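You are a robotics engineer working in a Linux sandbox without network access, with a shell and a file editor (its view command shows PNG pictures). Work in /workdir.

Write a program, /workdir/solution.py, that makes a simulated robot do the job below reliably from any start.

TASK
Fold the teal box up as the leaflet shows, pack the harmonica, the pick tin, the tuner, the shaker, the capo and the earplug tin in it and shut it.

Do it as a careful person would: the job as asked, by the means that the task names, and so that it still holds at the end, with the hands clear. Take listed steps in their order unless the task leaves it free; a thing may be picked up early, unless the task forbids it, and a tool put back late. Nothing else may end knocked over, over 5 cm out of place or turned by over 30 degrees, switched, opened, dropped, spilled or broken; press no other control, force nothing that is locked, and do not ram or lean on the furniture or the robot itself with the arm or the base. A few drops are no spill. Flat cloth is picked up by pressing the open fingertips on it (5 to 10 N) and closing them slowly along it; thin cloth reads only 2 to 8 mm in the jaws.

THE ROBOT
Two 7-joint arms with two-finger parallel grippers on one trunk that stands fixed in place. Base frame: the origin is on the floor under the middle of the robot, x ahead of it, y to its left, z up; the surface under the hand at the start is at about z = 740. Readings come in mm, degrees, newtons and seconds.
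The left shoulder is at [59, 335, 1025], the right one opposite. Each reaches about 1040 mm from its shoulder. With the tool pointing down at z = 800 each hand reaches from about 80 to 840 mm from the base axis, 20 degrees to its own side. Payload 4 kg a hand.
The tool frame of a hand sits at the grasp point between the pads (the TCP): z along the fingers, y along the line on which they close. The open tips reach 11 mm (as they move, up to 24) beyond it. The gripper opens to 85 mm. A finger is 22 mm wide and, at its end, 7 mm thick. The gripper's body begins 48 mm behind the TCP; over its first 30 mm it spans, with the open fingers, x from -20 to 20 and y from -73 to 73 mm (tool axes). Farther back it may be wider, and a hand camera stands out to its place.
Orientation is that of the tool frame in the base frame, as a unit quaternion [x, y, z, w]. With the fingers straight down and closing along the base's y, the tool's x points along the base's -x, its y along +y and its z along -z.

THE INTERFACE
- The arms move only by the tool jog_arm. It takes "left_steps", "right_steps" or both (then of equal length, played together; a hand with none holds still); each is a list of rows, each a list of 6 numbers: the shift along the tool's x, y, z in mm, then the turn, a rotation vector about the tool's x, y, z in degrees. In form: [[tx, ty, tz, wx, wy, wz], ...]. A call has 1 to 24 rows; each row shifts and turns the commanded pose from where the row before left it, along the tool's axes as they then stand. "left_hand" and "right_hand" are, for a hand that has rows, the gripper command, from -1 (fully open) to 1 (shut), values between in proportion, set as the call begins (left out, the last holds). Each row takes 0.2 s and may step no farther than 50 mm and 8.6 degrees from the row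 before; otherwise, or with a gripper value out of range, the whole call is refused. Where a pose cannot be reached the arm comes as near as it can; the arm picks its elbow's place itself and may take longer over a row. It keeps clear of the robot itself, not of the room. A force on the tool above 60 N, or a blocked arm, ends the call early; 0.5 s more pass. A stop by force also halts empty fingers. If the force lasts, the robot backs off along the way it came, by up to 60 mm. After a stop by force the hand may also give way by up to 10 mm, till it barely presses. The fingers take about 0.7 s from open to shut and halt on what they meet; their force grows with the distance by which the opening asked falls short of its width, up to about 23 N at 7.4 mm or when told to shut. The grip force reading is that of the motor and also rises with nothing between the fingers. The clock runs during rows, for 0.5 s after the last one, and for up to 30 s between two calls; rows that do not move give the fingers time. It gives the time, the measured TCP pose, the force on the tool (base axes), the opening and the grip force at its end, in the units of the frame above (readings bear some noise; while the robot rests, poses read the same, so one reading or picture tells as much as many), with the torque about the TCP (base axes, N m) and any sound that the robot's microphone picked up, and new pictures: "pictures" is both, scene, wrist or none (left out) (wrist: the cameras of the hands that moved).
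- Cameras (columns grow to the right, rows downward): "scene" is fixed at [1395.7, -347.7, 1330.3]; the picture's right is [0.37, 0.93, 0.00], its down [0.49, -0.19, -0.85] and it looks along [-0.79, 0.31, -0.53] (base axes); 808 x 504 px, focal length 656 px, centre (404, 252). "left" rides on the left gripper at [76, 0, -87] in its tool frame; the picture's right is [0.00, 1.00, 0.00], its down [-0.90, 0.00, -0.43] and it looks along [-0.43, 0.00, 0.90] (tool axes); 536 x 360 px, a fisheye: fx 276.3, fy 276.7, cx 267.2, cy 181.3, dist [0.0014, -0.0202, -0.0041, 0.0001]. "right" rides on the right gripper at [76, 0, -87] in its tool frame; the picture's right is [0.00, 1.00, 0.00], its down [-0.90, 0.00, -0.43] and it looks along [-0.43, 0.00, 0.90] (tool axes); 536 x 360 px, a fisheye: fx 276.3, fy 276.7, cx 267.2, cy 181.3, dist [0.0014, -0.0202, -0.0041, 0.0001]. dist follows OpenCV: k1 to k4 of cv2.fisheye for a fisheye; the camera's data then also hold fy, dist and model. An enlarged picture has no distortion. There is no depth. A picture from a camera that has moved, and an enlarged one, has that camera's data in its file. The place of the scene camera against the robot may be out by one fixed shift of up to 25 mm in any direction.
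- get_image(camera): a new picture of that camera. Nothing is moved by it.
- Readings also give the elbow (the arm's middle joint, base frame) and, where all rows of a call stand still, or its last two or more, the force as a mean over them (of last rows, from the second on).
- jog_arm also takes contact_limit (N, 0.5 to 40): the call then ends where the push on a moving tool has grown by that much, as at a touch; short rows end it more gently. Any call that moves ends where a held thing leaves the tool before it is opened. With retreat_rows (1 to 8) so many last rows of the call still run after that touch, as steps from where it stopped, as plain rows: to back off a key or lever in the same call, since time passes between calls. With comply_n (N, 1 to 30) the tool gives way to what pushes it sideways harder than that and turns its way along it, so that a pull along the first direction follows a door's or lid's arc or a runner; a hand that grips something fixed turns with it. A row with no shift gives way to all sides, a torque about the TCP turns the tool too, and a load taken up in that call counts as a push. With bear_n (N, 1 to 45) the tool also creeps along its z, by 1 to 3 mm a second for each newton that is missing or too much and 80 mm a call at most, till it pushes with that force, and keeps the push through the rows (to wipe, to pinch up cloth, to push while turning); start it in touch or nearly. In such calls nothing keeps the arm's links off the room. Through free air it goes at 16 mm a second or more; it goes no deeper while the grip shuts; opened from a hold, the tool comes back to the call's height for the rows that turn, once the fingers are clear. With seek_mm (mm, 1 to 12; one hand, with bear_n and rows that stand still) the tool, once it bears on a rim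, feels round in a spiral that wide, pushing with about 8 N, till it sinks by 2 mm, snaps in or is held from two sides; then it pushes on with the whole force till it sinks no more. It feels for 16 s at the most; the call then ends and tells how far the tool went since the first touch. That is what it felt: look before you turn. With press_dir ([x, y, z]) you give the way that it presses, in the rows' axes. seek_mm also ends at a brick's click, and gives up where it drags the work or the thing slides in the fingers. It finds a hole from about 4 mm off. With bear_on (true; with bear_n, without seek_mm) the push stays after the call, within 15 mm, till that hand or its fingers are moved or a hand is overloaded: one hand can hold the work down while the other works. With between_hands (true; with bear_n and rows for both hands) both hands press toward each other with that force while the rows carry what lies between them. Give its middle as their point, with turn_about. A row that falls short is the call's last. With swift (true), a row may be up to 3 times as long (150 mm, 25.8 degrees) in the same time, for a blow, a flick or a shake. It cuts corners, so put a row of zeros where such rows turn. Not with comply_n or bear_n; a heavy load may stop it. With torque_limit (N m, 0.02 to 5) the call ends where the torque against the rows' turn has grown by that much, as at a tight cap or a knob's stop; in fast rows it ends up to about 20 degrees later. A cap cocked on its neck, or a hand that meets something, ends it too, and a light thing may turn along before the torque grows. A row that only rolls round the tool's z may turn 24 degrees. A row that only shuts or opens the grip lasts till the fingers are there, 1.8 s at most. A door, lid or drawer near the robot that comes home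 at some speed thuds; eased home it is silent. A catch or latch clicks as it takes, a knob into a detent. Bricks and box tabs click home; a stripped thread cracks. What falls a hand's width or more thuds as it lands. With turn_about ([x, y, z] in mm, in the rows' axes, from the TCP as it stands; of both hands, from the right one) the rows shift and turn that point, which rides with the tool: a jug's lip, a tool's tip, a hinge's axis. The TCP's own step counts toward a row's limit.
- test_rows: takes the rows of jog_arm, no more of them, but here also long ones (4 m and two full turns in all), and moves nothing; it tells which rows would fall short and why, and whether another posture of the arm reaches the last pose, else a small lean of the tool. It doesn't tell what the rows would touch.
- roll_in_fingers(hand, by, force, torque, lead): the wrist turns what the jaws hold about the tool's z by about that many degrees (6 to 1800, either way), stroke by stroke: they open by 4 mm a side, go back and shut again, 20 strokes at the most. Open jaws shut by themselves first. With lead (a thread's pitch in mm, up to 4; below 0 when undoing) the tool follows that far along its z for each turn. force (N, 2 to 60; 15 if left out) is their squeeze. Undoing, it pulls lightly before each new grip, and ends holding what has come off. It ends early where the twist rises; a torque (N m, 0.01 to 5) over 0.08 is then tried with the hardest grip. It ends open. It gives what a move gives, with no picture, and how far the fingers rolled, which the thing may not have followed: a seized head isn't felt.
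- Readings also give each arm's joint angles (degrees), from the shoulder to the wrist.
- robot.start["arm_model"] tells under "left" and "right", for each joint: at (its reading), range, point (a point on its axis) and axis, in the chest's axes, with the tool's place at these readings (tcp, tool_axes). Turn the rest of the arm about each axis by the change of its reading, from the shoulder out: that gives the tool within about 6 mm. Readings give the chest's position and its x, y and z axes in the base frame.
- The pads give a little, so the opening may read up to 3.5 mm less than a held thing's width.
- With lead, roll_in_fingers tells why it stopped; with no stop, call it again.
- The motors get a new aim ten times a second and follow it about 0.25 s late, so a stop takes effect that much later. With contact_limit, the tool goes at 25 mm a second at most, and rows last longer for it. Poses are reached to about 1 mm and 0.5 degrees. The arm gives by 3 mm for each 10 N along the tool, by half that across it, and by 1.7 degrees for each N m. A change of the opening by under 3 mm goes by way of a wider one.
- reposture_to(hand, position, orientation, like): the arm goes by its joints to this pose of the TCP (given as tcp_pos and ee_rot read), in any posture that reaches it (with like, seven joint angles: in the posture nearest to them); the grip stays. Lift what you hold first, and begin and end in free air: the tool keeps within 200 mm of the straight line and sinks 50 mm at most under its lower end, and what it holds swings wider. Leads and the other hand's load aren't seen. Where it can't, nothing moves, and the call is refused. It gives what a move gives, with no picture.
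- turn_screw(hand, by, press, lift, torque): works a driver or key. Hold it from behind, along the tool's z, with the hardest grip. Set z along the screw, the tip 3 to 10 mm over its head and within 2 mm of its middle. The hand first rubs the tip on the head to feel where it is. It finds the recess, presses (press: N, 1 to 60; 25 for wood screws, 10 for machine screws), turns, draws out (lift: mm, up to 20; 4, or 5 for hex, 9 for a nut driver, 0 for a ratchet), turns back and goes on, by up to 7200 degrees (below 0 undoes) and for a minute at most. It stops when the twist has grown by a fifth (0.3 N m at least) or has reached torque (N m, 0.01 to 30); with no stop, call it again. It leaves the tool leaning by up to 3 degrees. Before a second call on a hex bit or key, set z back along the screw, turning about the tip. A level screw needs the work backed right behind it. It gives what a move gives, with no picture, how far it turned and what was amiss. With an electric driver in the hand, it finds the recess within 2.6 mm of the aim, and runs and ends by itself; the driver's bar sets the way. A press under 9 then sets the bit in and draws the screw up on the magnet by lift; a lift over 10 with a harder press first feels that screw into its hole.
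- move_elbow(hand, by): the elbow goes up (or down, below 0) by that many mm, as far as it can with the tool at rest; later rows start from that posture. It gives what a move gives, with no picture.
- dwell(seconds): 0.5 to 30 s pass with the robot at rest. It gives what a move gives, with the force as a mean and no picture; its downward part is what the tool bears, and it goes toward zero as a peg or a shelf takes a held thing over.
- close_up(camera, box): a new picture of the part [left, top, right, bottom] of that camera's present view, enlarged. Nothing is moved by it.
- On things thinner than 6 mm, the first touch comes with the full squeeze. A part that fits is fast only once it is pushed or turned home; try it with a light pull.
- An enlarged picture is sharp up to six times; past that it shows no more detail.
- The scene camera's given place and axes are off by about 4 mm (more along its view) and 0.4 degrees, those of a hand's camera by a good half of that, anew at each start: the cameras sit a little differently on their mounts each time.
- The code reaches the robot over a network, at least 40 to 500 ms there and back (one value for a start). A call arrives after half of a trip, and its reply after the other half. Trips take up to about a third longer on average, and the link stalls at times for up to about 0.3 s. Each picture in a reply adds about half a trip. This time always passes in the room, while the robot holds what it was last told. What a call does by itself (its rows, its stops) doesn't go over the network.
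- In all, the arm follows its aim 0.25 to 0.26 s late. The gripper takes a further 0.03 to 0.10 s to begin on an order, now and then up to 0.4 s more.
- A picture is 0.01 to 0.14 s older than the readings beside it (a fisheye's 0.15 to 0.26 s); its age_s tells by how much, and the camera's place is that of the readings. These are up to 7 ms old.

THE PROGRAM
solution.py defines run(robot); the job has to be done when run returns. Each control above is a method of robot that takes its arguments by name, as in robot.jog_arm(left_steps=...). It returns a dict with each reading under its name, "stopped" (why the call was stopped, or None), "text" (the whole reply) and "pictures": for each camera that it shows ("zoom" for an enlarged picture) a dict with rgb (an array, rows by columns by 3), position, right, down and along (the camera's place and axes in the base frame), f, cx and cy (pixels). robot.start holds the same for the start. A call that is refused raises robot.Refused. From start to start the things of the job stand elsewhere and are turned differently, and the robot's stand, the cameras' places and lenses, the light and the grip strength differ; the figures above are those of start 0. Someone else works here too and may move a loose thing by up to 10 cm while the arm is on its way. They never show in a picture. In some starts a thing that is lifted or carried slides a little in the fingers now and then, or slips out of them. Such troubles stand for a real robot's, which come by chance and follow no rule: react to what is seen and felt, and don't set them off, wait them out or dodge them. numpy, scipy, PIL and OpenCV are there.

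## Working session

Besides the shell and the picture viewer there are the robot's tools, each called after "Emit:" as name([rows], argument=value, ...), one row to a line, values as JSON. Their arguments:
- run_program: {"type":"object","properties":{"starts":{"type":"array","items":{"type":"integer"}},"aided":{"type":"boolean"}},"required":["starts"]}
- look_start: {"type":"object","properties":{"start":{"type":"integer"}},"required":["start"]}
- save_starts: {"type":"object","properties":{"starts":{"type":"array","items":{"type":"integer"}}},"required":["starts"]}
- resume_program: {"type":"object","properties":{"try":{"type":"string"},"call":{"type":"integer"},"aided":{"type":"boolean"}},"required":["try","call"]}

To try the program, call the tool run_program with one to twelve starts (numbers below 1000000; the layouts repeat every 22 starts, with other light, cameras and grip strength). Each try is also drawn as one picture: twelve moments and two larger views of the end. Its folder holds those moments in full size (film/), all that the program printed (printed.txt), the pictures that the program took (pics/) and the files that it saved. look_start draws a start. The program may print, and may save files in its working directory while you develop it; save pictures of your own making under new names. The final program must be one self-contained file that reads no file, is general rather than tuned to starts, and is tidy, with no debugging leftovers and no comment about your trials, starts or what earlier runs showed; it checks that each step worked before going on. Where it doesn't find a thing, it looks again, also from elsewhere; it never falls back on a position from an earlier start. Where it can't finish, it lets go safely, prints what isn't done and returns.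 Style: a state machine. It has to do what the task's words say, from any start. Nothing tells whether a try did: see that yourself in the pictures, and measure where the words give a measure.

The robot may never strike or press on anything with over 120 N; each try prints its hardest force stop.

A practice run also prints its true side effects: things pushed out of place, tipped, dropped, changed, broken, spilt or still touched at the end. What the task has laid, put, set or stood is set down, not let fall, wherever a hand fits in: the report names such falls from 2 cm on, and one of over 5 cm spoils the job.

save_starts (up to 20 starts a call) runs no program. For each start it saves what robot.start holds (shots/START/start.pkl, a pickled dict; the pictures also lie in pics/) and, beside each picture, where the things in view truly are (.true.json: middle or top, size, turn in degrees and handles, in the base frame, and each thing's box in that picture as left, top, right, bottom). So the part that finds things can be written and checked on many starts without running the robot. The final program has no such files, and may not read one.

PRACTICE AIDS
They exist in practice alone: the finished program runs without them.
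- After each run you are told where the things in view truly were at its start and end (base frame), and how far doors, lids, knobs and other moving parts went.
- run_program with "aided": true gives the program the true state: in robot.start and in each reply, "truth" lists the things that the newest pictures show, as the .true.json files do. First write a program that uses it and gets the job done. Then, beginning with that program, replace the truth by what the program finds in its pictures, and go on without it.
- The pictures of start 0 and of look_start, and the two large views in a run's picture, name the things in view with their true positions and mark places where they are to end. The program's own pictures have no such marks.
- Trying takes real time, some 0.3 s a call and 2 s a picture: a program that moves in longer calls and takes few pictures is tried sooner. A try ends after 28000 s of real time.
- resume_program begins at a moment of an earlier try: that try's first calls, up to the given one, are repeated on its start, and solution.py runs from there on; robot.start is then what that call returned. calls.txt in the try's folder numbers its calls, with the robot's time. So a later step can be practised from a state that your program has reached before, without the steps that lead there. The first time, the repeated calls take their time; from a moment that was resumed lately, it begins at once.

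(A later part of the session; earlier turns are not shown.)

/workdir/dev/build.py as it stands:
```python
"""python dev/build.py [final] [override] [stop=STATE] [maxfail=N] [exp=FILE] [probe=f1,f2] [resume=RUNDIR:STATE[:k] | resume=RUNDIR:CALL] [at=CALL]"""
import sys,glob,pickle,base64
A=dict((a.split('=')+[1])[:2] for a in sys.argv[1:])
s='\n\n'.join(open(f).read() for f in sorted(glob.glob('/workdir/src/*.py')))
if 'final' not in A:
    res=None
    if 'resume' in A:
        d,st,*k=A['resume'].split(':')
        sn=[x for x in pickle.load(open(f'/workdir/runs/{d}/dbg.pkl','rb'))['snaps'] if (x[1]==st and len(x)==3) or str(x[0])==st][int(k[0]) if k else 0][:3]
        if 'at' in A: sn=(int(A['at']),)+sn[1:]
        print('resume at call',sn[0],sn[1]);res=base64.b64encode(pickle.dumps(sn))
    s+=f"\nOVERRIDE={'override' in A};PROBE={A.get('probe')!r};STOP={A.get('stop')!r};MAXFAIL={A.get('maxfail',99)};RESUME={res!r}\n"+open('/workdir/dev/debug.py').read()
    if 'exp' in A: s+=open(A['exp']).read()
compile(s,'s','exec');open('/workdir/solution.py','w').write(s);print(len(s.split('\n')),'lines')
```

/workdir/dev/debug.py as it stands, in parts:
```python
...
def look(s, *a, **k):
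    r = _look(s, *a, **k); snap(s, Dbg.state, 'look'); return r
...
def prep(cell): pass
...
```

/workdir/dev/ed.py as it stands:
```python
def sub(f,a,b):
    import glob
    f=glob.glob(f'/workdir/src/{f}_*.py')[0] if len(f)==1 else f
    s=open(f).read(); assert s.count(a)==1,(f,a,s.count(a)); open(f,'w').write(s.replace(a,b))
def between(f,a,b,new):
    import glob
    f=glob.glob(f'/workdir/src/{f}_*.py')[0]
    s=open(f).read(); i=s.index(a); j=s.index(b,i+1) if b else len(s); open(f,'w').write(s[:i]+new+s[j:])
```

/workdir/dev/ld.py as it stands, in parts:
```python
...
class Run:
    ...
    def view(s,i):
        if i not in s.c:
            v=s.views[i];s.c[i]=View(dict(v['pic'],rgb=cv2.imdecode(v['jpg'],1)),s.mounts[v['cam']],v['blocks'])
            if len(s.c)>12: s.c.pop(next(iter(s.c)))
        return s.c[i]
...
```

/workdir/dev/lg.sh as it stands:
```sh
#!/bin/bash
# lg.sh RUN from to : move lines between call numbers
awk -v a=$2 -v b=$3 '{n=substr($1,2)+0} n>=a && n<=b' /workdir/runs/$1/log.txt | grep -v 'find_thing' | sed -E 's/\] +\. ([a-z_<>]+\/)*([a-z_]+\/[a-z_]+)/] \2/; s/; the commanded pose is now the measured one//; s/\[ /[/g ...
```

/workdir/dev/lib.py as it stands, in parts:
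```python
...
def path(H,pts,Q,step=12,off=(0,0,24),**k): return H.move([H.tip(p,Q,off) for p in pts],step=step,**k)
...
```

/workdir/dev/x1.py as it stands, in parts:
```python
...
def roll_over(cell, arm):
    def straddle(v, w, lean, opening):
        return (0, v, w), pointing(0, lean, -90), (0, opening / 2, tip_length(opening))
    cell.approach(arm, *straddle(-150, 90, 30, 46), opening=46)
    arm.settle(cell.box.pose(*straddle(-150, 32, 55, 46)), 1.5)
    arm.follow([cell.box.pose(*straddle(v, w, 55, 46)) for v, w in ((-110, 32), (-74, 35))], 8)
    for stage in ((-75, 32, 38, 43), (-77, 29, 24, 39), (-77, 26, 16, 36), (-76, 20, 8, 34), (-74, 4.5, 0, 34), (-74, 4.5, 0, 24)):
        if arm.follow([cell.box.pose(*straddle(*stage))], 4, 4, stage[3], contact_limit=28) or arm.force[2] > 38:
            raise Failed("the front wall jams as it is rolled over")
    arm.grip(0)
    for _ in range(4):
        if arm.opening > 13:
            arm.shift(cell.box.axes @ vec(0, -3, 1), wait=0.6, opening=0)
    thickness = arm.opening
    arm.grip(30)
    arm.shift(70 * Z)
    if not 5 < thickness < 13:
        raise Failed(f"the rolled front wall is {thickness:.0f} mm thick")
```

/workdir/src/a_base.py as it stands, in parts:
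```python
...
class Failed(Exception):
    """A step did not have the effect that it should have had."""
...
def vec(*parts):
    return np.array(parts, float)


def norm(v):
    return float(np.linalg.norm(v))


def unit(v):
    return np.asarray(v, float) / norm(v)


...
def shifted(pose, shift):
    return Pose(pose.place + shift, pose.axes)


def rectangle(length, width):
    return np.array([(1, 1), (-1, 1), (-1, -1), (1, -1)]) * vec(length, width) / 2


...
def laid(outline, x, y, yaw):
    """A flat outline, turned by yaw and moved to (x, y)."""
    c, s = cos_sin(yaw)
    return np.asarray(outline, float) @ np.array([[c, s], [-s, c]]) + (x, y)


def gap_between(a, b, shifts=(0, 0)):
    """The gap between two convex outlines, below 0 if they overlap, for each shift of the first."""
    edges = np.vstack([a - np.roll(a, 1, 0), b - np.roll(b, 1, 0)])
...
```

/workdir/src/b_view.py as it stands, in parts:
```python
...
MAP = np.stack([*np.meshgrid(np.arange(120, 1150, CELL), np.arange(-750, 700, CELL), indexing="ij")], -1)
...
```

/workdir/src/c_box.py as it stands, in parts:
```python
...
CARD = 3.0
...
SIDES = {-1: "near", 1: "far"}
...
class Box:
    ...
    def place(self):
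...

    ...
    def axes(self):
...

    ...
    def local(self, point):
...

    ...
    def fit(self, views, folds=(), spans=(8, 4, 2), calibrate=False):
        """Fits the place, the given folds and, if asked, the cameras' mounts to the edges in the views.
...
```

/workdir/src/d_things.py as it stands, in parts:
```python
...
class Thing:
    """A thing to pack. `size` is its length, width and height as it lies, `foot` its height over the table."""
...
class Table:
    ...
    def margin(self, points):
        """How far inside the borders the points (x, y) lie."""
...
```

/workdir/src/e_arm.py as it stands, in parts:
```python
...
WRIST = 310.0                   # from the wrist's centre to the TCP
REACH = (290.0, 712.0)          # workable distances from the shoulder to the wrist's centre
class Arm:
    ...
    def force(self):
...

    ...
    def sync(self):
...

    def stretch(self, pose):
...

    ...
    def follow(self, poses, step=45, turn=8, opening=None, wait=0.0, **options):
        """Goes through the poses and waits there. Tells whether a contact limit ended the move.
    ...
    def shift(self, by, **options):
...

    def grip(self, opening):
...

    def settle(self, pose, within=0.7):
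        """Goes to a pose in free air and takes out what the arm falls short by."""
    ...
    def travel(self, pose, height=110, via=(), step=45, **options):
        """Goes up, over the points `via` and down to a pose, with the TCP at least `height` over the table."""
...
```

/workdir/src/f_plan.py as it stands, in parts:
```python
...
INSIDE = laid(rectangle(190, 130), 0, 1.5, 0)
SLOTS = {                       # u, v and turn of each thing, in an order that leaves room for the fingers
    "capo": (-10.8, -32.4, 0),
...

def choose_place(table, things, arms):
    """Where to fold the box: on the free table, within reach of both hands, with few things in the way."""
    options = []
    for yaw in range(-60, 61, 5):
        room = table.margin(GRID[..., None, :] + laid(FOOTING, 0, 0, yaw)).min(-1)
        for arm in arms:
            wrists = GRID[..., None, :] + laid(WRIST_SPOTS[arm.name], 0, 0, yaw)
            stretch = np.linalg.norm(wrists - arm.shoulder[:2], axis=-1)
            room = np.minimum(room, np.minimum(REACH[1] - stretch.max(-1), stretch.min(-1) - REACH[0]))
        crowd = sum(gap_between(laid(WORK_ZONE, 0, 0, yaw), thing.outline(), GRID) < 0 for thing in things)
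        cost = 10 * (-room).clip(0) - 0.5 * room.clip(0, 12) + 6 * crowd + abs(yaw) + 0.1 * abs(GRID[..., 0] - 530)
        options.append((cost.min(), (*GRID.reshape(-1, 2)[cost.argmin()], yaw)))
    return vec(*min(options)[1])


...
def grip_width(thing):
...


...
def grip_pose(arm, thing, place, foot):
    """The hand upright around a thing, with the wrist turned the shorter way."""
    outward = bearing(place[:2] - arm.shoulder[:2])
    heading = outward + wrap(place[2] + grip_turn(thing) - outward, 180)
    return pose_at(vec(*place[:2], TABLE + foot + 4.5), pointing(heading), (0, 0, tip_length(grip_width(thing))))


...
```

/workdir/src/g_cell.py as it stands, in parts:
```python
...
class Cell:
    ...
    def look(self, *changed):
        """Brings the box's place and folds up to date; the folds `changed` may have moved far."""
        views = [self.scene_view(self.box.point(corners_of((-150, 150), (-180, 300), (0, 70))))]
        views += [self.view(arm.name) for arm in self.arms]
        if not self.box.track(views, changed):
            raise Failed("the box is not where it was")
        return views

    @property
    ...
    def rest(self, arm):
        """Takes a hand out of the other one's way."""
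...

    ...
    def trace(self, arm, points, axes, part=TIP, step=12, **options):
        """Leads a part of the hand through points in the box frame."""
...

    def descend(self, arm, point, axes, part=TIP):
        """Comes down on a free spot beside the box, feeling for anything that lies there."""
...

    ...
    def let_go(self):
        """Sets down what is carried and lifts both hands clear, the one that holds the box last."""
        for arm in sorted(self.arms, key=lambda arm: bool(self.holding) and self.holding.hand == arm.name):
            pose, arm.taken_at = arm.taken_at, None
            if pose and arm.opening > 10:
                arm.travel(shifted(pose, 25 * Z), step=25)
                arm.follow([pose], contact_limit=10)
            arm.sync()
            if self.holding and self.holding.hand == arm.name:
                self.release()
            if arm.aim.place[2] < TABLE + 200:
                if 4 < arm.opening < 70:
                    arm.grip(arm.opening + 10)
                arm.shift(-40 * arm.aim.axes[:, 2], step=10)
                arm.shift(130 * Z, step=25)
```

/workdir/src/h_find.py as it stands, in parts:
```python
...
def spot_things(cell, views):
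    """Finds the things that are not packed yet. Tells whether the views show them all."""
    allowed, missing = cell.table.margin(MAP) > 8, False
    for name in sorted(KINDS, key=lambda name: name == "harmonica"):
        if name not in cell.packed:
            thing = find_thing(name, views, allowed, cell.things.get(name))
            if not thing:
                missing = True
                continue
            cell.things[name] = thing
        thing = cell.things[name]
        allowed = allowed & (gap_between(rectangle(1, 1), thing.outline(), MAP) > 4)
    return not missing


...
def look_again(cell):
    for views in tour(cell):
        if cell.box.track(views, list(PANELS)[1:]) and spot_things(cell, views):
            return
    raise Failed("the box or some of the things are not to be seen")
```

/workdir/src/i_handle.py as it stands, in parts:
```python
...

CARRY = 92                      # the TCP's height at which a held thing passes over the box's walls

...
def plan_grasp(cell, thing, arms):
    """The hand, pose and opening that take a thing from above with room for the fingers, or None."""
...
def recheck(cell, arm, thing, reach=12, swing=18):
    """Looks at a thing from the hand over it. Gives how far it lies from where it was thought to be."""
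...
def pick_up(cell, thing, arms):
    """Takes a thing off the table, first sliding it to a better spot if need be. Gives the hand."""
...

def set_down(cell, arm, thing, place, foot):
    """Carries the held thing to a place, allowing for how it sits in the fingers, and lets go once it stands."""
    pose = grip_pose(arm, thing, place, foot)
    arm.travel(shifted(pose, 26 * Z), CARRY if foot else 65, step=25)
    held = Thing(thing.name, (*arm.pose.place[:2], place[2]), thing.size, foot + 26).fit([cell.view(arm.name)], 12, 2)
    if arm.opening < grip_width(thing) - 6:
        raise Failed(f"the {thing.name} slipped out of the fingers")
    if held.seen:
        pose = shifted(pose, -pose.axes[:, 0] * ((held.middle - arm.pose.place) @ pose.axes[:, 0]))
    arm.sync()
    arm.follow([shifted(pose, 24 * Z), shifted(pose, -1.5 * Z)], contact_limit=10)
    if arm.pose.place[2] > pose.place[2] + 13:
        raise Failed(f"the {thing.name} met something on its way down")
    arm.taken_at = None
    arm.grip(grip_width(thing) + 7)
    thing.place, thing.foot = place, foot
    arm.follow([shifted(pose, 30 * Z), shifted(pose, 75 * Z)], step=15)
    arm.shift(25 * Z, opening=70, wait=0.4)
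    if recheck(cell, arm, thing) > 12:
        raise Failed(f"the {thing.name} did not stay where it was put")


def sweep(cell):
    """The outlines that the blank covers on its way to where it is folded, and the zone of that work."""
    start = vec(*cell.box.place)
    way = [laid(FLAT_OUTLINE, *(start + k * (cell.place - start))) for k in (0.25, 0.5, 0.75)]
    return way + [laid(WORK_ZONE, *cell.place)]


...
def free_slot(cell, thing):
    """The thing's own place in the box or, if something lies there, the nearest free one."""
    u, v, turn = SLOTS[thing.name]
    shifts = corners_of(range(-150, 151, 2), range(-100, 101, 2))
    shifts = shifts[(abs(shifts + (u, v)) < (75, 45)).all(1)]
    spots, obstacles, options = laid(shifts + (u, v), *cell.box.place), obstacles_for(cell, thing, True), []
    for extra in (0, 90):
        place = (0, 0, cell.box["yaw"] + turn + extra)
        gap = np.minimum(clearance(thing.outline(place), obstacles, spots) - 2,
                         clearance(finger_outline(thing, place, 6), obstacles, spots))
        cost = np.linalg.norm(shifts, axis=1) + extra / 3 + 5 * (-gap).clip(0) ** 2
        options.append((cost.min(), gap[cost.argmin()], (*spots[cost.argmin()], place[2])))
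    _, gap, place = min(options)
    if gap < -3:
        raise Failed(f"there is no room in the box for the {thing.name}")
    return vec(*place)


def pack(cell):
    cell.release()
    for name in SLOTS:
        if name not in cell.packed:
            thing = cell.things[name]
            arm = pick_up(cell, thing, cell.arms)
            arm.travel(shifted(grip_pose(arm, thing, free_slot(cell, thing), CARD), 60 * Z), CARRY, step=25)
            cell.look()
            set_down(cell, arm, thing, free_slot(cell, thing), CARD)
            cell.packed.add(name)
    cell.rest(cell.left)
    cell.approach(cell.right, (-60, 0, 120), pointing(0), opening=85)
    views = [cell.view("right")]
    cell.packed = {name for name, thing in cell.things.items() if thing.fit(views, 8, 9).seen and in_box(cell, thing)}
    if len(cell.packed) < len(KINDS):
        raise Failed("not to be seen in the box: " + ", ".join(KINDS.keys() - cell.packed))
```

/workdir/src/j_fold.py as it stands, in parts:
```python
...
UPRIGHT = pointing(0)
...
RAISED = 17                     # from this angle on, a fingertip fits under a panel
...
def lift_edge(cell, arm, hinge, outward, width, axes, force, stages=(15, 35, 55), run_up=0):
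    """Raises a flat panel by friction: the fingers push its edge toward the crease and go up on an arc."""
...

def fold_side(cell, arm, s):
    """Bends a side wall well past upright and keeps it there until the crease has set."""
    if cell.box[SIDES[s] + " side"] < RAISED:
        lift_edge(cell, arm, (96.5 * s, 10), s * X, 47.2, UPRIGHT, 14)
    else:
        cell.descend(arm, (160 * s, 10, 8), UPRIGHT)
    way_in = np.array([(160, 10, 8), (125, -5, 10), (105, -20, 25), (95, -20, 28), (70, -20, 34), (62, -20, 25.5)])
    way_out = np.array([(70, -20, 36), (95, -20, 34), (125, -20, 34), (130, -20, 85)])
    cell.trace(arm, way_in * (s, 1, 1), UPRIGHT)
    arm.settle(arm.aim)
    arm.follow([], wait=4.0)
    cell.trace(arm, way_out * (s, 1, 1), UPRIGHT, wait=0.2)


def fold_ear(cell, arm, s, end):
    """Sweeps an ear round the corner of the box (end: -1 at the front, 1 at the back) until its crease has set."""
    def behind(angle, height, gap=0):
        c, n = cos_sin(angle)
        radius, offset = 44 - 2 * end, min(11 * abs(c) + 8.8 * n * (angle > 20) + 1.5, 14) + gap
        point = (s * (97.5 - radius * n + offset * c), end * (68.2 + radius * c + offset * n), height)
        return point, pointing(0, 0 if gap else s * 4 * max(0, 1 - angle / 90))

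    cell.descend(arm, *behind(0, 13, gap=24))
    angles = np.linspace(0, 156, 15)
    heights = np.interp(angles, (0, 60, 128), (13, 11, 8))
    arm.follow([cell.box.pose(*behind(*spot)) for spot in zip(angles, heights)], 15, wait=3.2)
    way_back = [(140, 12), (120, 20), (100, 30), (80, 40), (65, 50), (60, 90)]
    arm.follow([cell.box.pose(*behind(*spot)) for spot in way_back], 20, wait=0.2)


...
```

View /workdir/runs/034_start19/film.png

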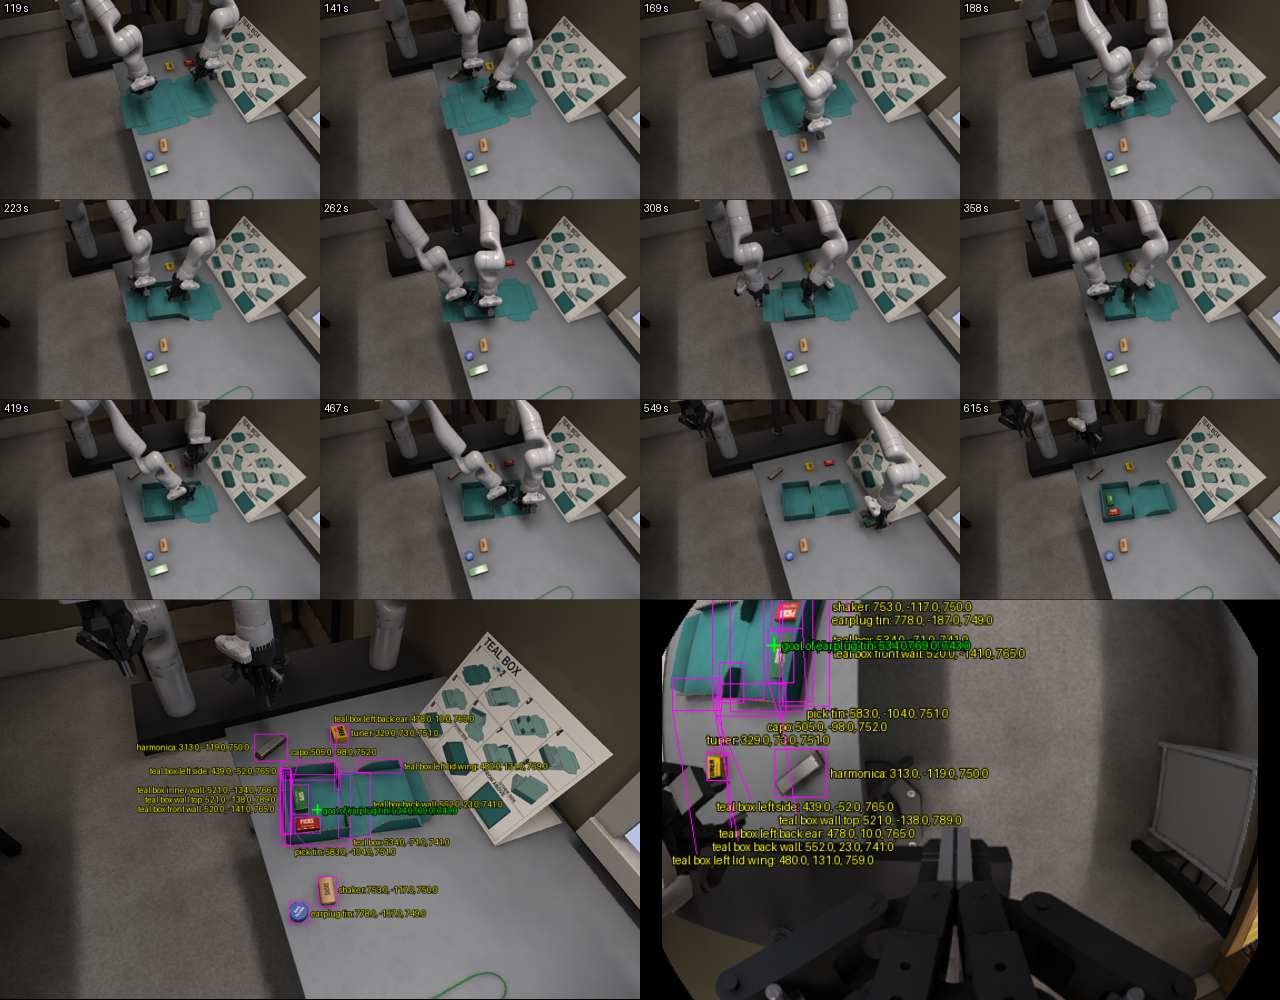

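```bash
cd /workdir
python - <<'EOF'
import sys;sys.path.insert(0,'dev')
from ed import *
between('j','def fold_side','def fold_ear','''def fold_side(cell, arm, s):
    """Bends a side wall well past upright and keeps it there until the crease has set."""
    def arc(*angles):
        return [(s * (107.5 + 38 * c + 1.5 * n), -20, 1.5 + 38 * n - 1.5 * c) for c, n in map(cos_sin, angles)]

    if cell.box[SIDES[s] + " side"] < RAISED:
        lift_edge(cell, arm, (96.5 * s, 10), s * X, 47.2, UPRIGHT, 14)
    else:
        cell.descend(arm, (160 * s, 10, 8), UPRIGHT)
    cell.trace(arm, [(160 * s, 10, 8), (128 * s, -5, 12), *arc(90, 105, 120, 135, 144, 150)], UPRIGHT, wait=6.0)
    cell.trace(arm, [*arc(135, 115, 90), (130 * s, -20, 42), (130 * s, -20, 85)], UPRIGHT, wait=0.2)


''')
sub('j','''    cell.descend(arm, *behind(0, 13, gap=24))
    angles = np.linspace(0, 156, 15)
    heights = np.interp(angles, (0, 60, 128), (13, 11, 8))
    arm.follow([cell.box.pose(*behind(*spot)) for spot in zip(angles, heights)], 15, wait=3.2)
''','''    cell.descend(arm, *behind(0, 8, gap=24))
    arm.follow([cell.box.pose(*behind(angle, 8)) for angle in np.linspace(0, 156, 15)], 15, wait=3.2)
''')
between('j','    arm.settle(cell.box.pose(*straddle(-150, 32','    thickness = arm.opening','''    arm.settle(cell.box.pose(*straddle(-150, 32, 55, 46)), within=1.5)
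    arm.follow([cell.box.pose(*straddle(v, w, 55, 46)) for v, w in ((-110, 32), (-74, 35))], 8)
    for stage in ((-75, 32, 38, 43), (-77, 29, 24, 39), (-77, 26, 16, 36), (-76, 20, 8, 34), (-74, 5, 0, 34)):
        if arm.follow([cell.box.pose(*straddle(*stage))], 4, 4, stage[3], contact_limit=28) or arm.force[2] > 38:
            raise Failed("the front wall jams as it is rolled over")
    arm.follow([cell.box.pose(*straddle(-74, 5, 0, 24))], 4, opening=24)
    cell.trace(arm, [(0, -65, 5)], UPRIGHT, step=1, opening=0, wait=1.4)
    if arm.opening > 13:
        cell.trace(arm, [(0, -70, 7)], UPRIGHT, step=1, wait=2.0)
''')
between('f','SLOTS = {','def choose_place','''Slot = namedtuple("Slot", "u v turn after")
SLOTS = {                       # `after`: the things whose place the fingers could not reach later
    "harmonica": Slot(-65.5, 1.0, 90, set()),
    "pick tin": Slot(57.4, -22.5, 90, set()),
    "earplug tin": Slot(59.5, 29.6, 90, set()),
    "capo": Slot(-8.0, -32.4, 0, set()),
    "shaker": Slot(-22.8, 17.5, 90, {"harmonica", "capo"}),
    "tuner": Slot(16.8, 20.5, 90, {"shaker", "pick tin", "earplug tin"}),
}


''')
sub('f','TABLE + foot + 4.5','TABLE + foot + 7.5')
sub('g','''        if not self.box.track(views, changed):
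            raise Failed("the box is not where it was")
        return views
''','''        if not self.track(views, changed):
            raise Failed("the box is not where it was")

    def track(self, views, changed):
        """Follows the box in the views; the packed things go with it."""
        x, y, yaw = self.box.place
        found = self.box.track(views, changed)
        for thing in map(self.things.get, self.packed):
            turn = self.box["yaw"] - yaw
            thing.place = vec(*laid(thing.place[:2] - (x, y), *self.box.place[:2], turn), thing.place[2] + turn)
        return found
''')
sub('h','cell.box.track(views','cell.track(views')
sub('h','''    allowed, missing = cell.table.margin(MAP) > 8, False
''','''    nearest = np.min([np.linalg.norm(MAP - arm.shoulder[:2], axis=2) for arm in cell.arms], 0)
    allowed, missing = (cell.table.margin(MAP) > 8) & (nearest < REACH[1] + WRIST), False
''')
sub('g','''                arm.shift(130 * Z, step=25)
''','''                inward = unit(arm.shoulder - arm.aim.place) * (1, 1, 0) * (arm.stretch(arm.aim) > REACH[1] - 20)
                arm.shift(130 * Z + 40 * inward, step=25)
''')
between('i','def set_down','def sweep','''def way_down(cell, thing, pose):
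    """A sideways offset with which the thick part of the fingers passes the rim of the box."""
    across = pose.axes[:, 1]
    ends = [cell.box.local(pose.place + s * (grip_width(thing) / 2 + 14) * across)[:2] for s in (-1, 1)]
    gaps = [gap_between(rectangle(0.1, 0.1), INSIDE, end) for end in ends]
    return (np.clip(gaps[0] + 8, 0, 7) - np.clip(gaps[1] + 8, 0, 7)) * across


def set_down(cell, arm, thing, place, foot):
    """Carries the held thing to a place, allowing for how it sits in the fingers, and lets go once it stands."""
    pose = grip_pose(arm, thing, place, foot)
    aside = way_down(cell, thing, pose) if foot else 0
    arm.travel(shifted(pose, aside + 28 * Z), CARRY if foot else 65, step=25)
    held = Thing(thing.name, (*arm.pose.place[:2], place[2]), thing.size, foot + 28).fit([cell.view(arm.name)], 12, 2)
    if arm.opening < grip_width(thing) - 6:
        raise Failed(f"the {thing.name} slipped out of the fingers")
    if held.seen:
        pose = shifted(pose, -pose.axes[:, 0] * ((held.middle - arm.pose.place) @ pose.axes[:, 0]))
    arm.sync()
    if not arm.follow([shifted(pose, aside + height * Z) for height in (26, 4)], contact_limit=10):
        arm.follow([shifted(pose, height * Z) for height in (3, -1.5)], contact_limit=10)
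    if arm.pose.place[2] > pose.place[2] + 12:
        raise Failed(f"the {thing.name} met something on its way down")
    arm.taken_at = None
    arm.grip(grip_width(thing) + 6)
    thing.place, thing.foot = place, foot
    arm.follow([shifted(pose, 16 * Z), shifted(pose, aside + 30 * Z), shifted(pose, aside + 70 * Z)], step=15)
    arm.shift(25 * Z, opening=70, wait=0.4)
    if recheck(cell, arm, thing) > 12:
        raise Failed(f"the {thing.name} did not stay where it was put")


''')
sub('i','u, v, turn = SLOTS[thing.name]','u, v, turn, _ = SLOTS[thing.name]')
between('i','    for name in SLOTS:','    cell.rest(cell.left)','''    while ready := [cell.things[name] for name in SLOTS if name not in cell.packed and SLOTS[name].after <= cell.packed]:
        thing = min(ready, key=lambda thing: (not plan_grasp(cell, thing, cell.arms), thing.place[0]))
        arm = pick_up(cell, thing, cell.arms)
        arm.travel(shifted(grip_pose(arm, thing, free_slot(cell, thing), CARD), 60 * Z), CARRY, step=25)
        cell.look()
        set_down(cell, arm, thing, free_slot(cell, thing), CARD)
        cell.packed.add(thing.name)
''')
sub('i','CARRY = 92 ','CARRY = 96 ')
EOF
grep -n "FAILED\|END" runs/032_start16/log.txt | head; dev/lg.sh 032_start16 0 999 e | grep -B6 -m1 FAILED; python dev/build.py override maxfail=1
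```

```text
83:[85 149s] FAILED centre give rows for one hand, or as many for the one as for the other
180:[181 305s] FAILED ears the left hand fell short of its aim
190:[189 318s] FAILED clear again the left hand fell short of its aim
194:[191 320s] END stopped
[77 139s] centre/move_together L tip [-0.2 196.4 2.9] F [-3.8 2.5 7. ] g 0 e [424 173 1161] R tip [2.1 -42. 2.9] F [-2.4 -1.6 8.1] g 0 e [395 -330 1284] 
[78 144s] centre/move_together L tip [-156.4 254. 3. ] F [2.6 -1.3 8.8] g 0 e [354 224 1306] R tip [-115.2 21. 3. ] F [3.2 -1.5 6.8] g 0 e [352 -295 1323] 
[79 146s] centre/move_together L tip [-159. 254.9 80.8] F [1.2 -0.8 -0.8] g 0 e [318 233 1345] R tip [-118.3 23. 83.2] F [0.2 -0.1 -0.4] g 0 e [309 -295 1363] 
[80 147s] centre/travel L tip [-0.8 199.6 86.9] F [-0.2 0.4 -0.6] g 0 e [314 236 1345] 
[81 149s] centre/travel R tip [0.7 -40.9 86.9] F [0.4 -0.8 -0.2] g 0 e [305 -297 1369] 
[84 149s] LOOK centre/look/track v26 [] True q 0.00 0.0s x=532(556) y=-155 yaw=-2
[85 149s] FAILED centre give rows for one hand, or as many for the one as for the other
1661 lines
```

Emit:
run_program(starts=[44,56,60,49], aided=true)

```text
start 44: the program ran to its end; ended at 409 s after 255 calls; force stops 0; side effects: none; picture: runs/035_start44/film.png
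truly, at the start (base frame, mm): teal box middle [623.0, -70.0, 741.0], turned -5.0 degrees; harmonica middle [408.0, -158.0, 750.0], turned 44.0 degrees; teal box inside top [623.0, -68.0, 743.0], turned -5.0 degrees; pick tin middle [445.0, -14.0, 748.0], turned 128.0 degrees; tuner middle [352.0, -28.0, 751.0], turned -176.0 degrees; shaker middle [1011.0, 89.0, 750.0], turned 177.0 degrees; capo middle [837.0, -44.0, 749.0], turned -37.0 degrees; earplug tin middle [849.0, 80.0, 749.0], turned 67.0 degrees; teal box left lid wing middle [531.0, 127.0, 741.0], turned to 0.0 degrees (shut 90.0, open 0.0); teal box left back ear middle [512.0, 35.0, 741.0], turned to 0.0 degrees (shut 90.0, open 0.0); teal box lid middle [640.0, 115.0, 741.0], turned to -0.0 degrees (shut 90.0, open 0.0); teal box lid flap middle [647.0, 200.0, 741.0], turned to 0.0 degrees (shut 90.0, open 0.0); leaflet middle [626.0, 379.0, 873.0], turned 1.0 degrees; teal box left front ear middle [495.0, -156.0, 741.0], turned to -0.0 degrees (shut 90.0, open 0.0); teal box back wall middle [632.0, 25.0, 741.0], turned to -0.0 degrees (shut 90.0, open 0.0); teal box inner wall middle [610.0, -218.0, 741.0], turned to -0.0 degrees (shut 90.0, open 0.0)
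truly, at the end (base frame, mm): teal box middle [537.0, -73.0, 741.0], turned 0.0 degrees; harmonica middle [330.0, -148.0, 750.0], turned 105.0 degrees; teal box inside top [537.0, -71.0, 743.0], turned 0.0 degrees; pick tin middle [320.0, 44.0, 748.0], turned 90.0 degrees; tuner middle [309.0, -29.0, 751.0], turned 179.0 degrees; shaker middle [1011.0, 89.0, 750.0], turned 177.0 degrees; capo middle [837.0, -44.0, 749.0], turned -37.0 degrees; earplug tin middle [849.0, 80.0, 749.0], turned 67.0 degrees; teal box right back ear middle [612.0, -5.0, 769.0], turned to 90.5 degrees (shut 90.0, open 0.0); teal box left back ear middle [464.0, -4.0, 768.0], turned to 89.1 degrees (shut 90.0, open 0.0); teal box right side middle [638.0, -73.0, 765.0], turned to 80.1 degrees (shut 90.0, open 0.0); teal box left side middle [438.0, -72.0, 765.0], turned to 82.9 degrees (shut 90.0, open 0.0); teal box back wall middle [537.0, 23.0, 742.0], turned to 0.0 degrees (shut 90.0, open 0.0); teal box right front ear middle [609.0, -141.0, 770.0], turned to 88.7 degrees (shut 90.0, open 0.0); teal box left front ear middle [467.0, -142.0, 768.0], turned to 88.1 degrees (shut 90.0, open 0.0); teal box front wall middle [537.0, -168.0, 742.0], turned to 0.0 degrees (shut 90.0, open 0.0)
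truly, parts that move: teal box left lid wing turns from 90 (shut) to 0 (open) degrees: 0 at the start, 0 to 0.3 on the way, 0.3 at the end; teal box left back ear turns from 90 (shut) to 0 (open) degrees: 0 at the start, -13.6 to 155.8 on the way, 89.1 at the end; teal box lid turns from 90 (shut) to 0 (open) degrees: -0 at the start, -0.3 to -0 on the way, -0 at the end; teal box lid flap turns from 90 (shut) to 0 (open) degrees: 0 at the start, 0 to 0.2 on the way, 0.2 at the end; teal box left front ear turns from 90 (shut) to 0 (open) degrees: -0 at the start, -13.6 to 154 on the way, 88.1 at the end; teal box back wall turns from 90 (shut) to 0 (open) degrees: -0 at the start, -0 to 0.3 on the way, 0 at the end; teal box inner wall turns from 90 (shut) to 0 (open) degrees: -0 at the start, -0 to -0 on the way, -0 at the end; teal box left side turns from 90 (shut) to 0 (open) degrees: 0 at the start, 0 to 141 on the way, 82.9 at the end
Trying to roll the front wall over the ears: the far side springs back to 80 degrees.
Trying to roll the front wall over the ears: the far side springs back to 80 degrees.

start 56: the program ran to its end; ended at 401 s after 241 calls; force stops 0; side effects: none; picture: runs/035_start56/film.png
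truly, at the start (base frame, mm): teal box middle [637.0, 41.0, 741.0], turned -15.0 degrees; harmonica middle [390.0, 99.0, 750.0], turned -14.0 degrees; teal box inside top [638.0, 43.0, 743.0], turned -15.0 degrees; pick tin middle [342.0, 205.0, 748.0], turned -10.0 degrees; tuner middle [362.0, 1.0, 751.0], turned -19.0 degrees; shaker middle [961.0, -7.0, 750.0], turned 65.0 degrees; capo middle [909.0, 290.0, 749.0], turned -81.0 degrees; earplug tin middle [852.0, 55.0, 749.0], turned 93.0 degrees; leaflet middle [627.0, 495.0, 873.0], turned 0.0 degrees; teal box left lid wing middle [581.0, 252.0, 741.0], turned to 0.0 degrees (shut 90.0, open 0.0); teal box inner wall middle [598.0, -102.0, 741.0], turned to -0.0 degrees (shut 90.0, open 0.0); teal box wall top middle [605.0, -76.0, 741.0], turned to -0.0 degrees (shut 90.0, open 0.0); teal box left front ear middle [496.0, -21.0, 741.0], turned to -0.0 degrees (shut 90.0, open 0.0); teal box front wall middle [612.0, -50.0, 741.0], turned to -0.0 degrees (shut 90.0, open 0.0); teal box left back ear middle [547.0, 164.0, 741.0], turned to 0.0 degrees (shut 90.0, open 0.0); teal box lid flap middle [709.0, 303.0, 741.0], turned to 0.0 degrees (shut 90.0, open 0.0)
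truly, at the end (base frame, mm): teal box middle [502.0, 17.0, 741.0], turned -1.0 degrees; harmonica middle [296.0, 99.0, 750.0], turned -90.0 degrees; teal box inside top [502.0, 19.0, 743.0], turned -1.0 degrees; pick tin middle [294.0, 207.0, 748.0], turned 90.0 degrees; tuner middle [291.0, -24.0, 751.0], turned -75.0 degrees; shaker middle [961.0, -7.0, 750.0], turned 65.0 degrees; capo middle [909.0, 290.0, 749.0], turned -81.0 degrees; earplug tin middle [852.0, 55.0, 749.0], turned 93.0 degrees; teal box right back ear middle [578.0, 85.0, 769.0], turned to 87.7 degrees (shut 90.0, open 0.0); teal box left back ear middle [431.0, 88.0, 768.0], turned to 88.8 degrees (shut 90.0, open 0.0); teal box right side middle [603.0, 15.0, 765.0], turned to 80.2 degrees (shut 90.0, open 0.0); teal box left side middle [403.0, 20.0, 765.0], turned to 83.2 degrees (shut 90.0, open 0.0); teal box back wall middle [504.0, 113.0, 742.0], turned to 0.0 degrees (shut 90.0, open 0.0); teal box right front ear middle [572.0, -53.0, 770.0], turned to 88.8 degrees (shut 90.0, open 0.0); teal box left front ear middle [430.0, -50.0, 768.0], turned to 89.0 degrees (shut 90.0, open 0.0); teal box lid middle [507.0, 203.0, 742.0], turned to -0.0 degrees (shut 90.0, open 0.0)
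truly, parts that move: teal box left lid wing turns from 90 (shut) to 0 (open) degrees: 0 at the start, 0 to 0.4 on the way, 0.4 at the end; teal box inner wall turns from 90 (shut) to 0 (open) degrees: -0 at the start, -0 to -0 on the way, -0 at the end; teal box wall top turns from 90 (shut) to 0 (open) degrees: -0 at the start, -0 to -0 on the way, -0 at the end; teal box left front ear turns from 90 (shut) to 0 (open) degrees: -0 at the start, -14.4 to 155.3 on the way, 89 at the end; teal box front wall turns from 90 (shut) to 0 (open) degrees: -0 at the start, -0 to 0.1 on the way, 0 at the end; teal box left back ear turns from 90 (shut) to 0 (open) degrees: 0 at the start, -14.4 to 154.8 on the way, 88.8 at the end; teal box lid flap turns from 90 (shut) to 0 (open) degrees: 0 at the start, 0 to 0.2 on the way, 0.2 at the end; teal box lid turns from 90 (shut) to 0 (open) degrees: -0 at the start, -0.2 to -0 on the way, -0 at the end
Trying to slide the blank within reach: row 1 steps farther than a row can; nothing moved.
Trying to roll the front wall over the ears: the far side springs back to 80 degrees.

start 60: the program ran to its end; ended at 182 s after 120 calls; force stops 0; side effects: none; picture: runs/035_start60/film.png
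truly, at the start (base frame, mm): teal box middle [643.0, -226.0, 741.0], turned -10.0 degrees; harmonica middle [444.0, -102.0, 750.0], turned -113.0 degrees; teal box inside top [643.0, -224.0, 743.0], turned -10.0 degrees; pick tin middle [488.0, 27.0, 748.0], turned -172.0 degrees; tuner middle [372.0, 3.0, 751.0], turned -56.0 degrees; shaker middle [839.0, -527.0, 750.0], turned -47.0 degrees; capo middle [929.0, -343.0, 749.0], turned 60.0 degrees; earplug tin middle [884.0, -156.0, 749.0], turned 106.0 degrees; teal box left lid wing middle [567.0, -22.0, 741.0], turned to 0.0 degrees (shut 90.0, open 0.0); teal box lid flap middle [689.0, 41.0, 741.0], turned to 0.0 degrees (shut 90.0, open 0.0); teal box inner wall middle [618.0, -372.0, 741.0], turned to 0.0 degrees (shut 90.0, open 0.0); teal box left front ear middle [508.0, -301.0, 741.0], turned to -0.0 degrees (shut 90.0, open 0.0); teal box wall top middle [622.0, -346.0, 741.0], turned to -0.0 degrees (shut 90.0, open 0.0); teal box lid middle [675.0, -43.0, 741.0], turned to -0.0 degrees (shut 90.0, open 0.0); teal box front wall middle [627.0, -320.0, 741.0], turned to -0.0 degrees (shut 90.0, open 0.0); teal box left back ear middle [541.0, -112.0, 741.0], turned to 0.0 degrees (shut 90.0, open 0.0)
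truly, at the end (base frame, mm): teal box middle [535.0, -145.0, 742.0], turned 1.0 degrees; harmonica middle [377.0, -93.0, 750.0], turned -89.0 degrees; teal box inside top [535.0, -143.0, 743.0], turned 1.0 degrees; pick tin middle [558.0, 209.0, 748.0], turned 180.0 degrees; tuner middle [323.0, -30.0, 751.0], turned -90.0 degrees; shaker middle [839.0, -527.0, 750.0], turned -47.0 degrees; capo middle [929.0, -343.0, 749.0], turned 60.0 degrees; earplug tin middle [884.0, -156.0, 749.0], turned 106.0 degrees; teal box left side middle [415.0, -146.0, 742.0], turned to 0.2 degrees (shut 90.0, open 0.0); teal box left back ear middle [414.0, -52.0, 742.0], turned to 0.6 degrees (shut 90.0, open 0.0); teal box back wall middle [534.0, -50.0, 742.0], turned to 0.0 degrees (shut 90.0, open 0.0); teal box left front ear middle [416.0, -244.0, 742.0], turned to 0.0 degrees (shut 90.0, open 0.0); teal box lid middle [533.0, 40.0, 742.0], turned to -0.0 degrees (shut 90.0, open 0.0); teal box right back ear middle [654.0, -49.0, 742.0], turned to 0.2 degrees (shut 90.0, open 0.0); teal box right side middle [655.0, -144.0, 742.0], turned to 0.1 degrees (shut 90.0, open 0.0); teal box left lid wing middle [423.0, 42.0, 742.0], turned to 0.5 degrees (shut 90.0, open 0.0)
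truly, parts that move: teal box left lid wing turns from 90 (shut) to 0 (open) degrees: 0 at the start, 0 to 0.5 on the way, 0.5 at the end; teal box lid flap turns from 90 (shut) to 0 (open) degrees: 0 at the start, 0 to 0.2 on the way, 0.2 at the end; teal box inner wall turns from 90 (shut) to 0 (open) degrees: 0 at the start, 0 to 0 on the way, -0 at the end; teal box left front ear turns from 90 (shut) to 0 (open) degrees: -0 at the start, -0 to -0 on the way, 0 at the end; teal box wall top turns from 90 (shut) to 0 (open) degrees: -0 at the start, -0 to -0 on the way, -0 at the end; teal box lid turns from 90 (shut) to 0 (open) degrees: -0 at the start, -0 to -0 on the way, -0 at the end; teal box front wall turns from 90 (shut) to 0 (open) degrees: -0 at the start, -0 to -0 on the way, 0 at the end; teal box left back ear turns from 90 (shut) to 0 (open) degrees: 0 at the start, 0 to 0.6 on the way, 0.6 at the end
Trying to slide the blank within reach: row 1 steps farther than a row can; nothing moved.
Trying to fold the sides up: something lies where the fingers have to go.

start 49: the program ran to its end; ended at 145 s after 76 calls; force stops 0; side effects: none; picture: runs/035_start49/film.png
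truly, at the start (base frame, mm): teal box middle [481.0, -39.0, 741.0], turned -53.0 degrees; harmonica middle [269.0, -86.0, 750.0], turned -62.0 degrees; teal box inside top [482.0, -38.0, 743.0], turned -53.0 degrees; pick tin middle [326.0, -198.0, 748.0], turned -167.0 degrees; tuner middle [316.0, 141.0, 751.0], turned -57.0 degrees; shaker middle [799.0, -87.0, 750.0], turned 137.0 degrees; capo middle [683.0, -137.0, 749.0], turned -161.0 degrees; earplug tin middle [917.0, -102.0, 749.0], turned 89.0 degrees; teal box left back ear middle [485.0, 114.0, 741.0], turned to 0.0 degrees (shut 90.0, open 0.0); teal box left lid wing middle [566.0, 162.0, 741.0], turned to 0.0 degrees (shut 90.0, open 0.0); teal box back wall middle [557.0, 18.0, 741.0], turned to -0.0 degrees (shut 90.0, open 0.0); teal box lid middle [629.0, 73.0, 741.0], turned to 0.0 degrees (shut 90.0, open 0.0); teal box left side middle [409.0, 57.0, 741.0], turned to 0.0 degrees (shut 90.0, open 0.0); teal box lid flap middle [698.0, 124.0, 741.0], turned to 0.0 degrees (shut 90.0, open 0.0); teal box right lid wing middle [697.0, -13.0, 741.0], turned to 0.0 degrees (shut 90.0, open 0.0); teal box right back ear middle [629.0, -78.0, 741.0], turned to 0.0 degrees (shut 90.0, open 0.0)
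truly, at the end (base frame, mm): teal box middle [495.0, -67.0, 742.0], turned -27.0 degrees; harmonica middle [269.0, -86.0, 750.0], turned -62.0 degrees; teal box inside top [496.0, -66.0, 743.0], turned -27.0 degrees; pick tin middle [296.0, -190.0, 748.0], turned -180.0 degrees; tuner middle [316.0, 141.0, 751.0], turned -57.0 degrees; shaker middle [799.0, -87.0, 750.0], turned 137.0 degrees; capo middle [726.0, -164.0, 749.0], turned -105.0 degrees; earplug tin middle [917.0, -102.0, 749.0], turned 89.0 degrees; teal box left front ear middle [344.0, -101.0, 742.0], turned to 0.0 degrees (shut 90.0, open 0.0); teal box inner wall middle [429.0, -200.0, 742.0], turned to 0.0 degrees (shut 90.0, open 0.0); teal box wall top middle [441.0, -176.0, 742.0], turned to 0.0 degrees (shut 90.0, open 0.0); teal box front wall middle [453.0, -152.0, 742.0], turned to 0.1 degrees (shut 90.0, open 0.0); teal box left side middle [388.0, -13.0, 742.0], turned to 0.2 degrees (shut 90.0, open 0.0); teal box right front ear middle [559.0, -208.0, 742.0], turned to 0.0 degrees (shut 90.0, open 0.0); teal box left back ear middle [430.0, 71.0, 742.0], turned to 0.2 degrees (shut 90.0, open 0.0); teal box right side middle [603.0, -121.0, 742.0], turned to 0.2 degrees (shut 90.0, open 0.0)
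truly, parts that move: teal box left back ear turns from 90 (shut) to 0 (open) degrees: 0 at the start, 0 to 0.2 on the way, 0.2 at the end; teal box left lid wing turns from 90 (shut) to 0 (open) degrees: 0 at the start, 0 to 0.2 on the way, 0.2 at the end; teal box back wall turns from 90 (shut) to 0 (open) degrees: -0 at the start, -0 to -0 on the way, -0 at the end; teal box lid turns from 90 (shut) to 0 (open) degrees: 0 at the start, 0 to 0 on the way, 0 at the end; teal box left side turns from 90 (shut) to 0 (open) degrees: 0 at the start, 0 to 0.2 on the way, 0.2 at the end; teal box lid flap turns from 90 (shut) to 0 (open) degrees: 0 at the start, 0 to 0.2 on the way, 0.2 at the end; teal box right lid wing turns from 90 (shut) to 0 (open) degrees: 0 at the start, 0 to 0.3 on the way, 0.3 at the end; teal box right back ear turns from 90 (shut) to 0 (open) degrees: 0 at the start, 0 to 0.1 on the way, 0.1 at the end
Trying to slide the blank within reach: row 1 steps farther than a row can; nothing moved.
Trying to make room again: the right hand stopped in row 8 (right hand): the arm was blocked (hand on the other arm); the commanded pose is now the measured one.
```

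```bash
cd /workdir && grep -h "STATE\|FAILED\|END\|!!" runs/035_*/log.txt | sed -E 's/ e \[[^]]*\]//g' | cut -c1-220
```

```text
[0 0s] STATE survey None
[27 65s] STATE make room [530. -75.   0.]
[72 123s] STATE centre [530. -75.   0.]
[95 153s] STATE sides [530. -75.   0.]
[137 229s] STATE ears [530. -75.   0.]
[179 300s] STATE front wall [530. -75.   0.]
[212 344s] FAILED front wall the far side springs back to 80 degrees
[218 354s] STATE clear again [530. -75.   0.]
[223 362s] STATE front wall [530. -75.   0.]
[249 399s] FAILED front wall the far side springs back to 80 degrees
[255 409s] STATE clear again [530. -75.   0.]
[255 409s] END stopped
[0 0s] STATE survey None
[27 67s] STATE make room [530. -80.   0.]
[42 88s] STATE centre [530. -80.   0.]
[73 137s] FAILED centre row 1 steps farther than a row can; nothing moved
[75 142s] STATE clear again [530. -80.   0.]
[76 145s]   . <lambda>/look_again/tour/travel R tip [ 34. -192.4 370.2] F [ 0.9 -1.2 -1.5] g 85 !! stopped in row 8 (right hand): the arm was blocked (hand on the other arm); the commanded pose is now the measured one
[76 145s] FAILED clear again the right hand stopped in row 8 (right hand): the arm was blocked (hand on the other arm); the commanded pose is now the measured one
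[76 145s] STATE clear again [530. -80.   0.]
[76 145s] END stopped
[0 0s] STATE survey None
[27 68s] STATE make room [500.  15.   0.]
[73 136s] STATE centre [500.  15.   0.]
[88 158s] FAILED centre row 1 steps farther than a row can; nothing moved
[92 166s] STATE clear again [500.  15.   0.]
[97 170s] STATE centre [500.  15.   0.]
[120 200s] STATE sides [500.  15.   0.]
[161 275s] STATE ears [500.  15.   0.]
[202 347s] STATE front wall [500.  15.   0.]
[235 390s] FAILED front wall the far side springs back to 80 degrees
[241 401s] STATE clear again [500.  15.   0.]
[241 401s] END stopped
[0 0s] STATE survey None
[27 62s] STATE make room [ 530. -145.    0.]
[58 101s] STATE centre [ 530. -145.    0.]
[73 121s] FAILED centre row 1 steps farther than a row can; nothing moved
[77 128s] STATE clear again [ 530. -145.    0.]
[82 132s] STATE centre [ 530. -145.    0.]
[105 161s] STATE sides [ 530. -145.    0.]
[114 172s] FAILED sides something lies where the fingers have to go
[120 182s] STATE clear again [ 530. -145.    0.]
[120 182s] END stopped
```

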